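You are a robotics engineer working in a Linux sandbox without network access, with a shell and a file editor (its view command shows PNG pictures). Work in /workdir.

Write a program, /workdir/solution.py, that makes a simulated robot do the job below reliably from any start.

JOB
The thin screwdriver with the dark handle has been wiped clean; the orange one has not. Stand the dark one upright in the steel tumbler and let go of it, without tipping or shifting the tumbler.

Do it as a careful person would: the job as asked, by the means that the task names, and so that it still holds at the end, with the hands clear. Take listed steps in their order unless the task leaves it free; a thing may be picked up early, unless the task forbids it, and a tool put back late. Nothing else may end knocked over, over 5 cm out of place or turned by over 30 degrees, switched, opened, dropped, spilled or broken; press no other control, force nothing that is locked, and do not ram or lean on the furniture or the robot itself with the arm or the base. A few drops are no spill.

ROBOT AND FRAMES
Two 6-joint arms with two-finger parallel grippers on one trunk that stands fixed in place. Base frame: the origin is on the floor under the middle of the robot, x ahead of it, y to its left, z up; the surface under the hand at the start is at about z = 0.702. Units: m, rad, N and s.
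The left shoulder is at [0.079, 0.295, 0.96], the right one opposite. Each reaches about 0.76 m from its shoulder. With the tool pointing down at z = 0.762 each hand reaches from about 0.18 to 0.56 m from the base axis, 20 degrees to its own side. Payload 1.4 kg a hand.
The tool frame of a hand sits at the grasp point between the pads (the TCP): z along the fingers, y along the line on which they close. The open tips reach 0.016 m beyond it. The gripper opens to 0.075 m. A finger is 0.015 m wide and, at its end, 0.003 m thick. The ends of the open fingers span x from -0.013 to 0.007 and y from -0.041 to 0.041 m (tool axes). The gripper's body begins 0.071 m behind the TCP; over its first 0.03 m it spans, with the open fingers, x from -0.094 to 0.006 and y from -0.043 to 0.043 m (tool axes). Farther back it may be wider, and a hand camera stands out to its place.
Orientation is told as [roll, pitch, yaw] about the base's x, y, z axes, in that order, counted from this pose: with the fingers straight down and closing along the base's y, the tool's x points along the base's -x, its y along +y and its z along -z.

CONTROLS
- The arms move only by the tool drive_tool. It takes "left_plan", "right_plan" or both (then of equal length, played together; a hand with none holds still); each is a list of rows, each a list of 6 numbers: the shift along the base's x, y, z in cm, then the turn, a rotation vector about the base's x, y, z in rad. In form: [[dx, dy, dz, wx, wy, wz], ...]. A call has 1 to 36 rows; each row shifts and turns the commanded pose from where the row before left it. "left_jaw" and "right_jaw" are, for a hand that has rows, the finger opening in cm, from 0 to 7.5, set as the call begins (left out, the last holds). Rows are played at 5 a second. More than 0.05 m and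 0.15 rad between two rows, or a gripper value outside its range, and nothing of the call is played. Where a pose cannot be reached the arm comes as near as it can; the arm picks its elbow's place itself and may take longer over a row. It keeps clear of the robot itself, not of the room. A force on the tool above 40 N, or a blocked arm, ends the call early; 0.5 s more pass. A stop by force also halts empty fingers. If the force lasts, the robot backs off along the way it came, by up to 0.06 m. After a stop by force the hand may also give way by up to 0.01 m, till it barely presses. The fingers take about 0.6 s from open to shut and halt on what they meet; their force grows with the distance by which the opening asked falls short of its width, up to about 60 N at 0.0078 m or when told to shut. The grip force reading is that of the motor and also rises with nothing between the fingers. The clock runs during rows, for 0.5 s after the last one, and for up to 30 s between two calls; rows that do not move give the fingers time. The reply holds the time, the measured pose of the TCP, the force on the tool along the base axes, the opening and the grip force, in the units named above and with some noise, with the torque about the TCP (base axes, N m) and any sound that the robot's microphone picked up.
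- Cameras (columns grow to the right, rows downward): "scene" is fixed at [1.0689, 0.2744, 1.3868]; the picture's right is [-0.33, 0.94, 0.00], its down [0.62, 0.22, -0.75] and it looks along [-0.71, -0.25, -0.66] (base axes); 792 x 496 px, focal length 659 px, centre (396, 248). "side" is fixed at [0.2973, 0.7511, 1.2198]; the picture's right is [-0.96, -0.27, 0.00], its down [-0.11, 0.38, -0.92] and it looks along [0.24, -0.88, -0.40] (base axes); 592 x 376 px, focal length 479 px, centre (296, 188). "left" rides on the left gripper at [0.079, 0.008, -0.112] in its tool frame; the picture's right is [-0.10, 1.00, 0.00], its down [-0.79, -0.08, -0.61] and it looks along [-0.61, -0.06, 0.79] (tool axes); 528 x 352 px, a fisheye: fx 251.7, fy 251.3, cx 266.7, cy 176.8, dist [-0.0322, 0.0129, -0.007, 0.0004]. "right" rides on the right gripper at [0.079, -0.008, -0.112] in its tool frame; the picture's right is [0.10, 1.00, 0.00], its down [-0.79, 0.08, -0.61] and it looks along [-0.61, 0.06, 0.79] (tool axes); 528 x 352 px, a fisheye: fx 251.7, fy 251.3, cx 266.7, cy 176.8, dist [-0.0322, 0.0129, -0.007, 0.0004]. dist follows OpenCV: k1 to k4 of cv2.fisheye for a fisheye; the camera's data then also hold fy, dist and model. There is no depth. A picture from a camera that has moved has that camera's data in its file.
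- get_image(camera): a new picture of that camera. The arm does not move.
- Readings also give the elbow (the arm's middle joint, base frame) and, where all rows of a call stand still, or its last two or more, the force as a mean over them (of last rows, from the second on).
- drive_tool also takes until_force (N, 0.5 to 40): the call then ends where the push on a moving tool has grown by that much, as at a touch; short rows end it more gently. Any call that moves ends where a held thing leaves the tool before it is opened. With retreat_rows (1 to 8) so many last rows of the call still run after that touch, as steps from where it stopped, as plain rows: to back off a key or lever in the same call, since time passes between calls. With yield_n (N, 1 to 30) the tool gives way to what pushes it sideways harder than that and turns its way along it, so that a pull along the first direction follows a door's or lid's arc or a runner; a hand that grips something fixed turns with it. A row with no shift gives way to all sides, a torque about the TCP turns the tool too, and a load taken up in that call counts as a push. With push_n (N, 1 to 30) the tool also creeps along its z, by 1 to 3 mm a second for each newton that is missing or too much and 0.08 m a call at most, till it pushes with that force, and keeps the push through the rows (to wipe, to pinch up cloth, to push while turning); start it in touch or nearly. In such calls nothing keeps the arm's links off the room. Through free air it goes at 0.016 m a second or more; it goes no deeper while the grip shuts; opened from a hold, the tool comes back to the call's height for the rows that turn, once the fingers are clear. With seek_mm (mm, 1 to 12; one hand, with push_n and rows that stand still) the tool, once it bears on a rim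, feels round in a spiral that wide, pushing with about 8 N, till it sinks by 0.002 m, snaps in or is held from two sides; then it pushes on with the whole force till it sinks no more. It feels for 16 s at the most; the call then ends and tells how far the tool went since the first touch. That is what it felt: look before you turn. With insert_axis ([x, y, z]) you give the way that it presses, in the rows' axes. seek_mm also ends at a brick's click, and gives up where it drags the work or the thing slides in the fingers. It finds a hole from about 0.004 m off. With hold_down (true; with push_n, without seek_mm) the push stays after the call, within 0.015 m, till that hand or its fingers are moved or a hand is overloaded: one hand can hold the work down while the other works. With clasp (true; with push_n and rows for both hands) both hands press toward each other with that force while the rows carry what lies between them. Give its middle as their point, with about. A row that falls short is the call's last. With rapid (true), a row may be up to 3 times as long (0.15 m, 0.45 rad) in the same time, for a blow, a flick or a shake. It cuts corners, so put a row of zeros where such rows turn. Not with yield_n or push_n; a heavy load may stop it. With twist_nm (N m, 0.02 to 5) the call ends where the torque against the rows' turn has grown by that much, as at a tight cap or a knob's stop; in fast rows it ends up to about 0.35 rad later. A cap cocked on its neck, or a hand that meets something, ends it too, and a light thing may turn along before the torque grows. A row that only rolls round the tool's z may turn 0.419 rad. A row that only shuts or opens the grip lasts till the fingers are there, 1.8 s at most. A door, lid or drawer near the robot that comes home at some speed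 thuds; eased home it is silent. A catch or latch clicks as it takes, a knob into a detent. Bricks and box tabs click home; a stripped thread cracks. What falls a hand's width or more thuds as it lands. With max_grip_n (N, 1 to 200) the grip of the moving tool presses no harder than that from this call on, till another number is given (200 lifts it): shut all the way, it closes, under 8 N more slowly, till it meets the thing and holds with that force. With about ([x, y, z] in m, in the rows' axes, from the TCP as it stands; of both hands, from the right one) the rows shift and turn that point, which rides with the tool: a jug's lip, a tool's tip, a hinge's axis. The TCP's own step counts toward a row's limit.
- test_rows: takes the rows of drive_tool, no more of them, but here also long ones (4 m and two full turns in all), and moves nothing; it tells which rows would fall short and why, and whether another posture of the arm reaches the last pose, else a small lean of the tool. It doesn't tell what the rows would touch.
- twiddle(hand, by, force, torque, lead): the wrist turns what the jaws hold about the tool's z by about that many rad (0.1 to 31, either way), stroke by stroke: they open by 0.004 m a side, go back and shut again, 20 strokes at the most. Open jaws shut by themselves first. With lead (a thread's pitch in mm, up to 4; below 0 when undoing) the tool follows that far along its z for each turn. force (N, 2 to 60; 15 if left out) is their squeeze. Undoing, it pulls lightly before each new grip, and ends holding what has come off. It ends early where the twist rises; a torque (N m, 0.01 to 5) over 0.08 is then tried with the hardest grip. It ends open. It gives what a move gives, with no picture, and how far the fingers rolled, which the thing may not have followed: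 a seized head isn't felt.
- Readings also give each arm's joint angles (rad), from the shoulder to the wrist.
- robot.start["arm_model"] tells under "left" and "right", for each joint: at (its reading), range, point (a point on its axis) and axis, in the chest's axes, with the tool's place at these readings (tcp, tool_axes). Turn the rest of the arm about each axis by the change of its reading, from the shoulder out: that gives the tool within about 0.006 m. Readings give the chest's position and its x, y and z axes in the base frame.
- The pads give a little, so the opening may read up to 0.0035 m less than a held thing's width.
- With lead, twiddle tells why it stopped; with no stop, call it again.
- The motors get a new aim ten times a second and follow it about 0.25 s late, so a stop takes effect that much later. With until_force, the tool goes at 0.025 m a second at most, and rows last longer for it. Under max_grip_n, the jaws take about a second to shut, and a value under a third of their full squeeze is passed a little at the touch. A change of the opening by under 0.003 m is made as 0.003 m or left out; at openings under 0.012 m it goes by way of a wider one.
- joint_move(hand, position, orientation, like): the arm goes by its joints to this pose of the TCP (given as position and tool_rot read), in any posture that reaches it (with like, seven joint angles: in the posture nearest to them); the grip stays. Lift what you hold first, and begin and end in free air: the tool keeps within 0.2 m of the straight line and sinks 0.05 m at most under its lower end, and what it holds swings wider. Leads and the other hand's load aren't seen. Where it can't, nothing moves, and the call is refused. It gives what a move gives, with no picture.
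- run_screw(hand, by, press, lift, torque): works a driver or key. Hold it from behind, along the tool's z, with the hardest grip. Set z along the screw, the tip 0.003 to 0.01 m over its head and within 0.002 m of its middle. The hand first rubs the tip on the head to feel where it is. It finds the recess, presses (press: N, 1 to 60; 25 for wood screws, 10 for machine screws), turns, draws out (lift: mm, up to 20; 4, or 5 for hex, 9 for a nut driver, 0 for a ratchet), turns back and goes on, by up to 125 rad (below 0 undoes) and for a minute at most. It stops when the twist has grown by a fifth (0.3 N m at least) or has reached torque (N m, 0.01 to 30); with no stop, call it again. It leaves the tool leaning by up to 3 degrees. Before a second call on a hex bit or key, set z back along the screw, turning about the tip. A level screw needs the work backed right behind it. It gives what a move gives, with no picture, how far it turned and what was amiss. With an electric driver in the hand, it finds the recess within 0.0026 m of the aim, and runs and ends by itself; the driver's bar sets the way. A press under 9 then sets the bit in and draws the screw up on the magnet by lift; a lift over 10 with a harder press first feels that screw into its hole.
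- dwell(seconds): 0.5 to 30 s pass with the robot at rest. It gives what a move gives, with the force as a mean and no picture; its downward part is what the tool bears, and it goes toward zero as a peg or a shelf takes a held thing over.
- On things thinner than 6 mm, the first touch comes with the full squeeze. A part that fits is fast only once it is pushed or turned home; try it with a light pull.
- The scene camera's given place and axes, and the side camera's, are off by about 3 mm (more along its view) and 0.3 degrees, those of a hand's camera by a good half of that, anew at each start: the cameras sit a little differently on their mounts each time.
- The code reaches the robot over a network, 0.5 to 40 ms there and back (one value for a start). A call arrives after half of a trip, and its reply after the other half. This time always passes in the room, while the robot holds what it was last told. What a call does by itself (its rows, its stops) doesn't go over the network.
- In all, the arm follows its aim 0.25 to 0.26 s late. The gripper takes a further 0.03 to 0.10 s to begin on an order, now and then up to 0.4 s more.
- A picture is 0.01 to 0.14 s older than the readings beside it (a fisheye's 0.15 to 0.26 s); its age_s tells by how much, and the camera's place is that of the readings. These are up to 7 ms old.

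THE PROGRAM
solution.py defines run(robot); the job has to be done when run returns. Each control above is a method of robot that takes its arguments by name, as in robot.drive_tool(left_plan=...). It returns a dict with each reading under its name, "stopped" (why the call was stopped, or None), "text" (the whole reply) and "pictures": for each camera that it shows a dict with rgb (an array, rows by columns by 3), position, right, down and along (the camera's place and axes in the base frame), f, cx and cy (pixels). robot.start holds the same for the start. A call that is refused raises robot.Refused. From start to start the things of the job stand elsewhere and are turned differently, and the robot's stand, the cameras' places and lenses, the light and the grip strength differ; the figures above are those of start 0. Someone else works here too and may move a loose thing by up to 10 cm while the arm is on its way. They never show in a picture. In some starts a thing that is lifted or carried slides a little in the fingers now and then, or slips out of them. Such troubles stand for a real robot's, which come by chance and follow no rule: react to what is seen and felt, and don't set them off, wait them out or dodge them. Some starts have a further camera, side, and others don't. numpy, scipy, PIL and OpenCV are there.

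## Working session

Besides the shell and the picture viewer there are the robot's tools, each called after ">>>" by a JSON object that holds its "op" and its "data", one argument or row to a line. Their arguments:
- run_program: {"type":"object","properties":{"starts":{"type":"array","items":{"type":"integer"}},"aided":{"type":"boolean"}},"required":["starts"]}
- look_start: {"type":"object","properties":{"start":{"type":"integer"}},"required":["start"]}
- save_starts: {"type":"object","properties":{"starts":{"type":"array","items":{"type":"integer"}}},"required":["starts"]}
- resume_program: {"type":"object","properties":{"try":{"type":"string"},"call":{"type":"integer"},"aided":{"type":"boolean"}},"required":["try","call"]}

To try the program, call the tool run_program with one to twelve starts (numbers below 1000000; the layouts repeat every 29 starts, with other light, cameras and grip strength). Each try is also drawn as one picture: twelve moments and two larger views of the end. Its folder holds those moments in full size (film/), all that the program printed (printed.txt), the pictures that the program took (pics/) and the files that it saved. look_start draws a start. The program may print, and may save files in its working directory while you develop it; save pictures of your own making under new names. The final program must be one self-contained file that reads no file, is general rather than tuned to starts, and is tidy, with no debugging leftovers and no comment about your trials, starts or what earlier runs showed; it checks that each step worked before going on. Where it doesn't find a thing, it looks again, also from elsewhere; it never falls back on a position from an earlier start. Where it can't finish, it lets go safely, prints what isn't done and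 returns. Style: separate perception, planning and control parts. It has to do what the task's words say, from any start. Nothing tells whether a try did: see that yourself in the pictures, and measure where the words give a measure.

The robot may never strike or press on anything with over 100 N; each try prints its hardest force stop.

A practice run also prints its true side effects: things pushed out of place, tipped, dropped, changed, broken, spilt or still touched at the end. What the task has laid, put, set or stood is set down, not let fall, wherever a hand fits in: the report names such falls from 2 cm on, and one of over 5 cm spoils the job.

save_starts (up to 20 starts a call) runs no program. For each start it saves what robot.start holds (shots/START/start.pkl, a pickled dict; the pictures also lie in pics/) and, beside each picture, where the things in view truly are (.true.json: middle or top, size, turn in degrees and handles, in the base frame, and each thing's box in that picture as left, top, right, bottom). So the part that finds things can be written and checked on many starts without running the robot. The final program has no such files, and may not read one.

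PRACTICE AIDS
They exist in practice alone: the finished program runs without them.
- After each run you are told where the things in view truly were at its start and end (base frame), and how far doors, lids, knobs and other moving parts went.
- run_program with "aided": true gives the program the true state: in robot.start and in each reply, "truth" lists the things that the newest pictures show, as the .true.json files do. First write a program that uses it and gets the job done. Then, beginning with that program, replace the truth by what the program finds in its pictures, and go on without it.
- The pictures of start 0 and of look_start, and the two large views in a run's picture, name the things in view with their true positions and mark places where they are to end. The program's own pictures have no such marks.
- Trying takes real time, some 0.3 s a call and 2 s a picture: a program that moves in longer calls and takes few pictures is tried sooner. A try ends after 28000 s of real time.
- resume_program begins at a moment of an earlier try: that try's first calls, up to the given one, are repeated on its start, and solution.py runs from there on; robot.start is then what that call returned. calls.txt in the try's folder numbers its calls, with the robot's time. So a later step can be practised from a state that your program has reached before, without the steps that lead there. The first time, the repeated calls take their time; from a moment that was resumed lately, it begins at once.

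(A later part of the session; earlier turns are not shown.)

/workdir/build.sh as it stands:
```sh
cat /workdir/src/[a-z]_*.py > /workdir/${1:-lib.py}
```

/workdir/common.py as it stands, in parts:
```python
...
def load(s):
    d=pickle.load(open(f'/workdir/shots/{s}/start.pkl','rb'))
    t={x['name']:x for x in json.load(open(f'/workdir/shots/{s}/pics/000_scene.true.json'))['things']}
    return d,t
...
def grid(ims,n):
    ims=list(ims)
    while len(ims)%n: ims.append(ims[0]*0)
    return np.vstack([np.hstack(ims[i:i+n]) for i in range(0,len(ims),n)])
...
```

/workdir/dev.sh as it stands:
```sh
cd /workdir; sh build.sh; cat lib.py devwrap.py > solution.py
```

```bash
cd /workdir && cat src/d_ctrl.py src/e_job.py; cat common.py
```

```text
# ----------------------------------------------------------------------------
# Control
# ----------------------------------------------------------------------------

class Setback(Exception):
    """A step did not work; the job takes stock and tries again."""


class Arm:
    """Drives one arm and its gripper. The two arms share the robot's newest readings."""

    ROW_TIME = 0.2

    def __init__(self, robot, hand, readings):
        self.robot, self.hand, self.readings = robot, hand, readings
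        self.kinematics = Kinematics(robot.start, hand)

    @property
    def joints(self):
        return np.array(self.readings[f"{self.hand}_joint angles"])[Kinematics.JOINTS]

    @property
    def opening(self):
        return self.readings[f"{self.hand}_grip_width"]

    def read_pose(self):
        tool = Rotation.from_euler("xyz", self.readings[f"{self.hand}_tool_rot"]).as_matrix() @ TOOL_DOWN
        return np.array(self.readings[f"{self.hand}_position"]), tool

    def true_pose(self):
        return self.kinematics.forward(self.joints)[:2]

    def play(self, rows, **options):
        for first in range(0, len(rows), 36):
            plan = {f"{self.hand}_plan": np.asarray(rows[first:first + 36], float).tolist()}
            try:
                reply = self.robot.drive_tool(**plan, **options)
            except self.robot.Refused as refusal:
                raise Setback(f"the {self.hand} arm's move was refused: {refusal}") from refusal
            self.readings.update(reply)
            if reply["stopped"]:
                raise Setback(f"the {self.hand} arm was stopped: {reply['stopped']}")

    def follow(self, postures, speed):
        """Move through a fine sequence of postures, starting and ending gently."""
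        tcps, tools, _, _ = self.kinematics.chain(postures)
        shifts = np.linalg.norm(np.diff(tcps, axis=0), axis=1)
        turns = np.linalg.norm(rotation_vector(tools[1:] @ tools[:-1].transpose(0, 2, 1)), axis=1)
        progress = np.r_[0, np.cumsum(np.maximum(shifts, 0.22 * turns) + 1e-9)]
        count = int(np.ceil(progress[-1] / (speed * self.ROW_TIME))) + 1
        steps = np.r_[0.5, np.ones(count - 1), 0.5]
        stations = progress[-1] * np.r_[0, np.cumsum(steps)] / steps.sum()
        joints = np.stack([np.interp(stations, progress, angles) for angles in postures.T], -1)
        tcps, tools, _, _ = self.kinematics.chain(joints)
        rows = np.c_[100 * np.diff(tcps, axis=0), rotation_vector(tools[1:] @ tools[:-1].transpose(0, 2, 1))]
        self.play(np.vstack([rows, np.zeros(6)]))

    def settle(self, joints, tolerance):
        """Work off the sag of the soft joints, till the readings are those of this posture."""
        goal_tcp, goal_tool, _, _ = self.kinematics.chain(joints)
        for _ in range(4):
            tcp, tool = self.read_pose()
            shift, spin = goal_tcp - tcp, rotation_vector(goal_tool @ tool.T)
            if np.linalg.norm(shift) > 0.04 or np.linalg.norm(spin) > 0.14:
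                raise Setback(f"the {self.hand} arm did not get where it was sent")
            if max(np.linalg.norm(shift), 0.12 * np.linalg.norm(spin)) < tolerance:
                return
            self.play([0.85 * np.r_[100 * shift, spin], np.zeros(6)])

    def travel(self, route, speed=0.14, tolerance=0.004):
        """Go along straight legs in joint space."""
        parts = np.linspace(0, 1, 20)[:, None]
        self.follow(np.vstack([a + parts * (b - a) for a, b in zip(route, route[1:])]), speed)
        self.settle(route[-1], tolerance)

    def line_to(self, tcp, tool):
        """The postures along a straight line to a true pose; NaN where it leaves the arm's reach."""
        from_tcp, from_tool = self.true_pose()
        parts = np.linspace(0, 1, 16)[:, None]
        tools = Rotation.from_rotvec(parts * rotation_vector(tool @ from_tool.T)).as_matrix() @ from_tool
        postures = self.kinematics.inverse(from_tcp + parts * (tcp - from_tcp), tools)
        postures[0] = self.joints
        return postures

    def slide(self, tcp, tool, speed=0.06, tolerance=0.002):
        """Go along a straight line to a true pose."""
        postures = self.line_to(tcp, tool)
        if not np.isfinite(postures[-1]).all():
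            raise Setback(f"the {self.hand} arm cannot reach its goal")
        self.follow(postures[np.isfinite(postures).all(1)], speed)
        if tolerance is not None:
            self.settle(postures[-1], tolerance)

    def set_jaws(self, opening, rows=3):
        self.play(np.zeros((rows, 6)), **{f"{self.hand}_jaw": 100 * opening})

    def grips_handle(self):
        return 0.007 < self.opening < 0.021

    def view(self, picture=None):
        """The hand camera's picture, posed by the present estimate and blind to the gripper."""
        picture = picture or self.robot.get_image(camera=self.hand)["pictures"][self.hand]
        view = View(picture)
        (read_tcp, read_tool), (tcp, tool) = self.read_pose(), self.true_pose()
        correction = tool @ read_tool.T
        view.position, view.axes = tcp + correction @ (view.position - read_tcp), correction @ view.axes
        return view.without(*[tcp + solid @ tool.T for solid in gripper_solids(self.opening)])

    def look(self, cloth, picture=None):
        """A picture whose pose is corrected on the cloth, which corrects the arm's too; or None."""
        view = self.view(picture)
        registered = cloth.register(view)
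        if registered is not None:
            tcp, tool = self.true_pose()
            correction = registered.axes @ view.axes.T
            self.kinematics.learn(self.joints, registered.position + correction @ (tcp - view.position),
                                  correction @ tool)
        return registered


class Job:
    """The order of the steps, and the checks between them."""

    def __init__(self, robot):
        self.robot = robot
        readings = dict(robot.start)
        self.arms = {hand: Arm(robot, hand, readings) for hand in HANDS}
        pictures = robot.start["pictures"]
        self.fixed = {"scene": View(pictures["scene"])}
        self.world = World(self.fixed["scene"])
        views = [arm.look(self.world.cloth, pictures[hand]) for hand, arm in self.arms.items()]
        views = [view for view in views if view is not None]
        for view in views:
            self.world.extend_maps(view)
        side = self.world.cloth.register(View(pictures["side"])) if "side" in pictures else None
        if side is not None:
            self.fixed["side"] = side
            self.world.extend_maps(side)
        self.first_views = list(self.fixed.values()) + views
        self.parked = set()

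    def space(self, hand, with_other_arm=True):
        other = self.arms[HANDS[1 - HANDS.index(hand)]]
        centres, radii = arm_spheres(other.kinematics, other.joints[None], hand_spheres(OPEN))
        return Space(self.arms[hand].kinematics, self.world, (centres[0], radii) if with_other_arm else None)

    def go(self, arm, goal, held=None, **options):
        route = None
        if goal is not None and np.isfinite(goal).all():
            route = plan_path(self.space(arm.hand), arm.joints, goal, arm.opening, held)
        if route is None:
            raise Setback(f"no clear way for the {arm.hand} arm")
        self.parked.discard(arm.hand)
        arm.travel(route, **options)

    def park(self, hand):
        if hand not in self.parked:
            arm = self.arms[hand]
            self.go(arm, plan_park(self.space(hand), arm.joints), tolerance=0.02)
            self.parked.add(hand)

    def take_arm(self, hand):
        self.park(HANDS[1 - HANDS.index(hand)])
        return self.arms[hand]

    def fixed_views(self):
        views = []
        for name, view in self.fixed.items():
            views.append(copy.copy(view))
            views[-1].rgb = View(self.robot.get_image(camera=name)["pictures"][name]).rgb
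        return views

    def do(self):
        world = self.world
        world.spot_tumbler(self.first_views[:len(self.fixed)])
        world.spot_orange(self.first_views)
        found = [world.spot_driver(v) for v in self.first_views]
        found = [f for f in found if f]
        lying = max(found, key=lambda f: f.score)
        for attempt in range(4):
            pick = plan_pick({hand: self.space(hand, False) for hand in HANDS}, lying)
            note("pick", pick.hand, pick.cost, np.degrees(np.arcsin(pick.grip.tool[0, 2])), pick.spot, lying)
            arm = self.take_arm(pick.hand)
            arm.set_jaws(OPEN, 1)
            self.go(arm, plan_close_look(self.space(arm.hand), pick.grip, lying))
            view = arm.look(world.cloth)
            seen = world.spot_driver(view, lying.middle, 0.22)
            note("close", seen)
            if seen is None:
                world.spot_tumbler(self.fixed_views())
                lying = world.spot_driver(self.fixed_views()[0])
                continue
            moved = np.linalg.norm(seen.middle - lying.middle) > 0.015
            lying = seen
            if moved:
                continue
            tcp, tool = pick.grip.pose(lying.middle, lying.yaw)
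            arm.set_jaws(GRASP_OPENING, 1)
            self.go(arm, arm.kinematics.inverse(tcp + 0.03 * UP, tool), speed=0.08, tolerance=0.0015)
            view = arm.look(world.cloth)
            seen = world.spot_driver(view, lying.middle, 0.13)
            note("last", seen)
            if seen is not None:
                lying = seen
            tcp, tool = pick.grip.pose(lying.middle, lying.yaw)
            arm.slide(tcp + 0.004 * UP, tool, 0.04, 0.0012)
            arm.slide(tcp, tool, 0.02, None)
            arm.look(world.cloth)
            note("at grasp", (arm.true_pose()[0] - tcp) * 1000)
            arm.set_jaws(0, 5)
            note("width", arm.opening)
            arm.look(world.cloth)
            arm.slide(tcp + LIFT * UP, tool)
            arm.look(world.cloth)
            held = pick.grip.held()
            if pick.spot is not None:
                tcp, tool = pick.grip.pose(pick.spot.middle, pick.spot.yaw)
                self.go(arm, arm.kinematics.inverse(tcp + LIFT * UP, tool), held, speed=0.1)
                arm.look(world.cloth)
                arm.slide(tcp + 0.005 * UP, tool, 0.04, 0.0015)
                arm.slide(tcp + 0.001 * UP, tool, 0.02, None)
                arm.set_jaws(GRASP_OPENING)
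                arm.slide(tcp + LIFT * UP, tool)
                lying = pick.spot
                continue
            placement = plan_placement(self.space(arm.hand), held)
            self.go(arm, plan_tumbler_look(self.space(arm.hand), held, placement), held, speed=0.1)
            view = arm.look(world.cloth)
            old = world.rim
            note("tumbler look", view is not None and find_tumbler(view, lambda p: p[..., 0] > 0, world.rim, 0.18), old)
            if view is not None:
                world.spot_tumbler([view], world.rim, 0.18)
            placement = plan_placement(self.space(arm.hand), held)
            self.go(arm, arm.kinematics.inverse(placement.tcp + placement.RISE * UP, placement.tool), held,
                    speed=0.08, tolerance=0.002)
            self.fixed_views()
            arm.view()
            arm.slide(placement.tcp + 0.04 * UP, placement.tool, 0.06)
            arm.view()
            arm.slide(placement.tcp + 0.003 * UP, placement.tool, 0.03)
            self.fixed_views()
            arm.view()
            arm.set_jaws(RELEASE_OPENING, 5)
            arm.view()
            arm.slide(placement.tcp + 0.08 * UP, placement.tool, 0.06, None)
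            self.go(arm, plan_tumbler_look(self.space(arm.hand), None, placement))
            arm.look(world.cloth)
            self.fixed_views()
            return


def note(*what):
    print(*what)


def run(robot):
    Job(robot).do()
import pickle,json,numpy as np,cv2
TZ=0.702
def load(s):
    d=pickle.load(open(f'/workdir/shots/{s}/start.pkl','rb'))
    t={x['name']:x for x in json.load(open(f'/workdir/shots/{s}/pics/000_scene.true.json'))['things']}
    return d,t
def proj(p,P):
    R=np.array([p['right'],p['down'],p['along']]); q=(np.asarray(P)-p['position'])@R.T
    if p.get('model')=='fisheye':
        r=np.hypot(q[...,0],q[...,1])+1e-12; th=np.arctan2(r,q[...,2]); k=p['dist']
        td=th*(1+k[0]*th**2+k[1]*th**4+k[2]*th**6+k[3]*th**8)
        return np.stack([p['cx']+p['f']*td*q[...,0]/r,p['cy']+p['fy']*td*q[...,1]/r],-1)
    return np.stack([p['cx']+p['f']*q[...,0]/q[...,2],p['cy']+p['f']*q[...,1]/q[...,2]],-1)
def sample(p,P,interp=cv2.INTER_CUBIC):
    uv=proj(p,P).astype(np.float32)
    return cv2.remap(p['rgb'],uv[...,0],uv[...,1],interp)
def patch(p,c,yaw,L=0.1,W=0.03,res=0.0005,z=None):
    a=np.arange(-L,L,res); b=np.arange(-W,W,res); A,B=np.meshgrid(a,b)
    d=np.array([np.cos(yaw),np.sin(yaw),0]); n=np.array([np.sin(yaw),-np.cos(yaw),0])
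    c=np.array(c,float)
    if z is not None: c[2]=z
    return sample(p,c+A[...,None]*d+B[...,None]*n)
def grid(ims,n):
    ims=list(ims)
    while len(ims)%n: ims.append(ims[0]*0)
    return np.vstack([np.hstack(ims[i:i+n]) for i in range(0,len(ims),n)])
def hand_view(pic,r,h):
    import lib
    v=lib.View(pic)
    if h in ('left','right'):
        R=lib.Rotation.from_euler('xyz',r[h+'_tool_rot']).as_matrix()@lib.TOOL_DOWN
        v=v.without(*[np.array(r[h+'_position'])+c@R.T for c in lib.gripper_solids(r[h+'_grip_width'])])
    return v
def cached(s):
    import lib
    d,t=load(s); P,depth=pickle.load(open(f'/workdir/cache/{s}.pkl','rb')); V={}
    for k,(p,a) in P.items():
        V[k]=hand_view(d['pictures'][k],d,k); V[k].position=p; V[k].axes=a
    m=lib.ClothMap(V['scene']); m.depth=depth
    return d,t,V,m
```

View /workdir/start0/pics/000_scene.png

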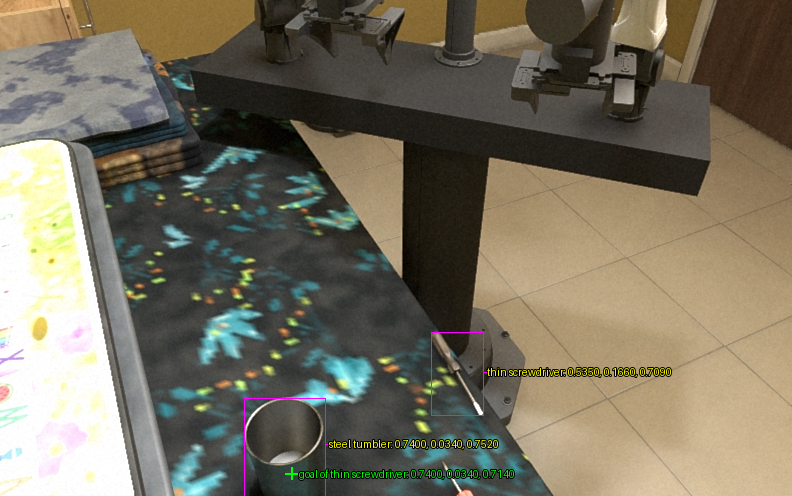

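```bash
cd /workdir && sh dev.sh && python3 -c "import solution" && ls runs runs/003_start20 && cat shots/2/pics/000_scene.true.json
```

```text
runs:
003_start20

runs/003_start20:
calls.txt
film
film.png
log.pkl
pics
printed.txt
solution.py
{"time_s": 0.0, "things": [{"name": "thin screwdriver", "centre": [0.322, -0.133, 0.709], "size": [0.14, 0.016, 0.014], "yaw": 99.0, "tilt": 0, "foot_top_z": [0.702, 0.715], "box": [328, 260, 399, 272]}, {"name": "steel tumbler", "centre": [0.64, -0.023, 0.752], "size": [0.08, 0.078, 0.1], "yaw": 166.0, "tilt": 0, "foot_top_z": [0.702, 0.802], "box": [328, 355, 382, 434]}, {"name": "short screwdriver", "centre": [0.463, -0.018, 0.711], "size": [0.114, 0.021, 0.018], "yaw": -135.0, "tilt": 0, "foot_top_z": [0.702, 0.72], "box": [382, 312, 414, 357]}, {"name": "large screwdriver", "centre": [0.747, -0.372, 0.955], "size": [0.227, 0.029, 0.025], "yaw": 51.0, "tilt": 0, "foot_top_z": [0.942, 0.967], "box": [53, 250, 106, 352]}]}
```

>>> {"op": "run_program", "data": {
  "starts": [2],
  "aided": true
}}

```text
start 2: the program ran to its end; ended at 83 s after 48 calls; force stops 0; side effects: none; picture: runs/004_start2/film.png
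truly, at the start (base frame, m): thin screwdriver middle [0.322, -0.133, 0.709], turned 99.0 degrees; steel tumbler middle [0.64, -0.023, 0.752], turned 166.0 degrees; short screwdriver middle [0.463, -0.018, 0.711], turned -135.0 degrees; large screwdriver middle [0.747, -0.372, 0.955], turned 51.0 degrees
truly, at the end (base frame, m): thin screwdriver middle [0.636, -0.031, 0.771], turned 30.0 degrees; steel tumbler middle [0.64, -0.023, 0.752], turned 166.0 degrees; short screwdriver middle [0.463, -0.018, 0.711], turned -135.0 degrees; studded bracket middle [0.796, -0.358, 0.956], turned -132.0 degrees; striped rag middle [0.947, -0.213, 0.954], its own corners [[1.053, -0.06, 0.942], [0.804, -0.255, 0.942], [0.932, -0.36, 0.942], [1.081, -0.24, 0.942]], 61% lying open; large screwdriver middle [0.747, -0.372, 0.955], turned 51.0 degrees; studded bracket middle [0.854, -0.374, 0.956], turned -116.0 degrees; screw packet middle [0.815, -0.419, 0.947]
#0    look left (array([-13.5,  -0. ,   9. ]), array([ 0.6,  0.6, -5.1]))
#0    look right (array([-13.7, -11.9,   7.5]), array([-4.1,  0.6,  3.7]))
#0 pick right 4.495968036346442e-32 25.0 None Lying(middle=array([ 0.307, -0.141,  0.709]), yaw=np.float64(1.7322392826043718), score=0.8992595672607422)
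#4    look right (array([-0.7, -1.2, -1.2]), array([0. , 0.3, 0.3]))
#4 close Lying(middle=array([ 0.306, -0.139,  0.709]), yaw=np.float64(1.7322392826043718), score=0.8478618860244751)
#8    look right (array([ 0. , -1.5, -0.8]), array([-0.2,  0.1, -0.2]))
#8 last Lying(middle=array([ 0.306, -0.14 ,  0.709]), yaw=np.float64(1.7453292519943293), score=0.7984233498573303)
#12    look right (array([ 0.2,  0.2, -0.1]), array([-0. ,  0.1, -0.3]))
#12 at grasp [1.793 1.049 2.908]
#13 width 0.0142
#14    look right (array([-0.7,  0.4, -0.1]), array([0.1, 0. , 0.1]))
#18    look right (array([-0.1, -0.1, -0. ]), array([ 0.1, -0.1,  0.2]))
#21    look right (array([-0.7,  2. , -1.5]), array([0.1, 0.4, 0.2]))
#21 tumbler look (array([ 0.63 , -0.027,  0.802]), 0.6054629683494568) [ 0.629 -0.029  0.802]
#46    look right (array([-0.5,  1.4, -1.6]), array([-0.1, -0. ,  0.1]))
```

View /workdir/runs/004_start2/film.png

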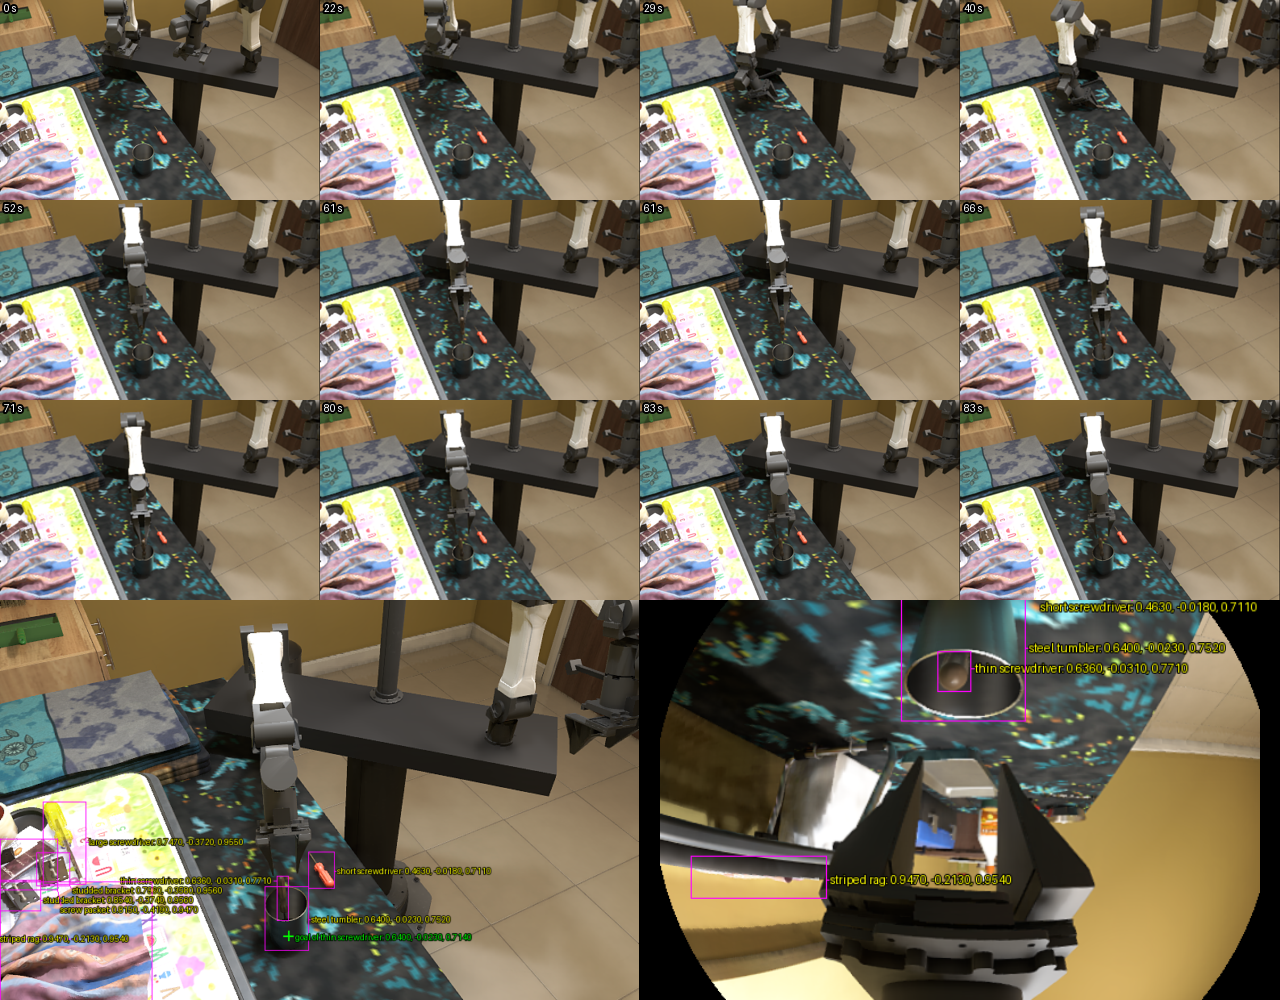

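```bash
cd /workdir && cat runs/004_start2/calls.txt | cut -c1-200; ls runs/004_start2/pics runs/004_start2/film
```

```text
1 21.8 s drive_tool
2 22.5 s drive_tool
3 26.2 s drive_tool
4 26.2 s get_image
5 29.0 s drive_tool
6 30.5 s drive_tool
7 31.4 s drive_tool
8 31.4 s get_image
9 34.9 s drive_tool
10 35.8 s drive_tool
11 37.4 s drive_tool
12 37.4 s get_image
13 40.0 s drive_tool
14 40.0 s get_image
15 42.9 s drive_tool
16 43.8 s drive_tool
17 44.7 s drive_tool
18 44.7 s get_image
19 52.5 s drive_tool
20 53.4 s drive_tool
21 53.4 s get_image
22 60.9 s drive_tool
23 60.9 s get_image
24 60.9 s get_image
25 61.0 s get_image
26 63.5 s drive_tool
27 64.4 s drive_tool
28 65.3 s drive_tool
29 66.2 s drive_tool
30 67.1 s drive_tool
31 67.1 s get_image
32 69.5 s drive_tool
33 70.4 s drive_tool
34 71.3 s drive_tool
35 72.2 s drive_tool
36 73.1 s drive_tool
37 73.1 s get_image
38 73.2 s get_image
39 73.2 s get_image
40 74.9 s drive_tool
41 74.9 s get_image
42 77.4 s drive_tool
43 79.6 s drive_tool
44 80.5 s drive_tool
45 81.4 s drive_tool
46 81.4 s get_image
47 83.1 s get_image
48 83.1 s get_image
runs/004_start2/film:
00_0s.png
01_22s.png
02_29s.png
03_40s.png
04_52s.png
05_61s.png
06_61s.png
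07_66s.png
08_71s.png
09_80s.png
10_83s.png
11_83s.png

runs/004_start2/pics:
000_left.json
000_left.png
000_right.json
000_right.png
000_scene.json
000_scene.png
000_side.json
000_side.png
005_right.json
005_right.png
010_right.json
010_right.png
015_right.json
015_right.png
018_right.json
018_right.png
022_right.json
022_right.png
026_right.json
026_right.png
029_scene.json
029_scene.png
030_side.json
030_side.png
031_right.json
031_right.png
038_right.json
038_right.png
045_scene.json
045_scene.png
046_side.json
046_side.png
047_right.json
047_right.png
049_right.json
049_right.png
055_right.json
055_right.png
056_scene.json
056_scene.png
057_side.json
057_side.png
```

```bash
cd /workdir && cat > show.py <<'EOF'
import sys,glob,cv2,numpy as np
from common import grid
run=sys.argv[1]; pat=sys.argv[2:]
fs=sorted(f for p in pat for f in glob.glob(f'runs/{run}*/pics/{p}.png'))
ims=[]
for f in fs:
    im=cv2.imread(f); im=cv2.resize(im,(528,352),interpolation=cv2.INTER_AREA); cv2.putText(im,f.split('/')[-1][:-4],(4,16),0,0.55,(0,255,255),1); ims.append(im)
cv2.imwrite('view/show.png',grid(ims,3)); print(len(fs))
EOF
python3 show.py 004 '0[0-9][1-9]_right' '0[1-9]0_right'
cat > tlog.py <<'EOF'
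import sys,glob,pickle,numpy as np
f=glob.glob(f'runs/{sys.argv[1]}*/log.pkl')[0]
log,est=pickle.load(open(f,'rb'))[:2]
last=None
for i,(n,kw,r) in enumerate(log):
    t=r.get('truth')
    if t is None: continue
    if isinstance(t,dict): t=t.get('things',t)
    d={x['name']:x for x in t}
    s=[(k,d[k]['centre'],d[k]['yaw'],d[k]['tilt'],d[k].get('foot_top_z')) for k in ('thin screwdriver','steel tumbler') if k in d]
    if s!=last: print(i,n,kw.get('camera',''),s)
    last=s
EOF
python3 tlog.py 004
```

```text
11
0 start  [('thin screwdriver', [0.322, -0.133, 0.709], 99.0, 0, [0.702, 0.715]), ('steel tumbler', [0.64, -0.023, 0.752], 166.0, 0, [0.702, 0.802])]
13 drive_tool  [('thin screwdriver', [0.321, -0.133, 0.709], 99.0, 1, [0.702, 0.716]), ('steel tumbler', [0.64, -0.023, 0.752], 166.0, 0, [0.702, 0.802])]
15 drive_tool  [('thin screwdriver', [0.32, -0.133, 0.739], 100.0, 1, [0.731, 0.746]), ('steel tumbler', [0.64, -0.023, 0.752], 166.0, 0, [0.702, 0.802])]
16 drive_tool  [('thin screwdriver', [0.318, -0.133, 0.743], 100.0, 2, [0.736, 0.751]), ('steel tumbler', [0.64, -0.023, 0.752], 166.0, 0, [0.702, 0.802])]
17 drive_tool  [('thin screwdriver', [0.321, -0.134, 0.745], 100.0, 2, [0.737, 0.753]), ('steel tumbler', [0.64, -0.023, 0.752], 166.0, 0, [0.702, 0.802])]
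19 drive_tool  [('thin screwdriver', [0.587, -0.048, 0.846], -156.0, 65, [0.779, 0.912]), ('steel tumbler', [0.64, -0.023, 0.752], 166.0, 0, [0.702, 0.802])]
20 drive_tool  [('thin screwdriver', [0.588, -0.046, 0.843], -155.0, 66, [0.777, 0.91]), ('steel tumbler', [0.64, -0.023, 0.752], 166.0, 0, [0.702, 0.802])]
22 drive_tool  [('thin screwdriver', [0.633, -0.023, 0.896], 27.0, 98, [0.826, 0.966]), ('steel tumbler', [0.64, -0.023, 0.752], 166.0, 0, [0.702, 0.802])]
26 drive_tool  [('thin screwdriver', [0.634, -0.021, 0.813], 24.0, 98, [0.743, 0.883]), ('steel tumbler', [0.64, -0.023, 0.752], 166.0, 0, [0.702, 0.802])]
27 drive_tool  [('thin screwdriver', [0.631, -0.022, 0.809], 24.0, 98, [0.739, 0.88]), ('steel tumbler', [0.64, -0.023, 0.752], 166.0, 0, [0.702, 0.802])]
28 drive_tool  [('thin screwdriver', [0.632, -0.022, 0.811], 25.0, 98, [0.741, 0.881]), ('steel tumbler', [0.64, -0.023, 0.752], 166.0, 0, [0.702, 0.802])]
29 drive_tool  [('thin screwdriver', [0.632, -0.023, 0.811], 25.0, 98, [0.741, 0.881]), ('steel tumbler', [0.64, -0.023, 0.752], 166.0, 0, [0.702, 0.802])]
30 drive_tool  [('thin screwdriver', [0.631, -0.024, 0.809], 25.0, 98, [0.739, 0.879]), ('steel tumbler', [0.64, -0.023, 0.752], 166.0, 0, [0.702, 0.802])]
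32 drive_tool  [('thin screwdriver', [0.633, -0.023, 0.786], 25.0, 99, [0.716, 0.856]), ('steel tumbler', [0.64, -0.023, 0.752], 166.0, 0, [0.702, 0.802])]
33 drive_tool  [('thin screwdriver', [0.633, -0.023, 0.78], 25.0, 99, [0.71, 0.851]), ('steel tumbler', [0.64, -0.023, 0.752], 166.0, 0, [0.702, 0.802])]
34 drive_tool  [('thin screwdriver', [0.634, -0.023, 0.78], 26.0, 99, [0.71, 0.851]), ('steel tumbler', [0.64, -0.023, 0.752], 166.0, 0, [0.702, 0.802])]
35 drive_tool  [('thin screwdriver', [0.634, -0.022, 0.78], 26.0, 99, [0.71, 0.851]), ('steel tumbler', [0.64, -0.023, 0.752], 166.0, 0, [0.702, 0.802])]
40 drive_tool  [('thin screwdriver', [0.636, -0.031, 0.771], 30.0, 99, [0.707, 0.835]), ('steel tumbler', [0.64, -0.023, 0.752], 166.0, 0, [0.702, 0.802])]
```

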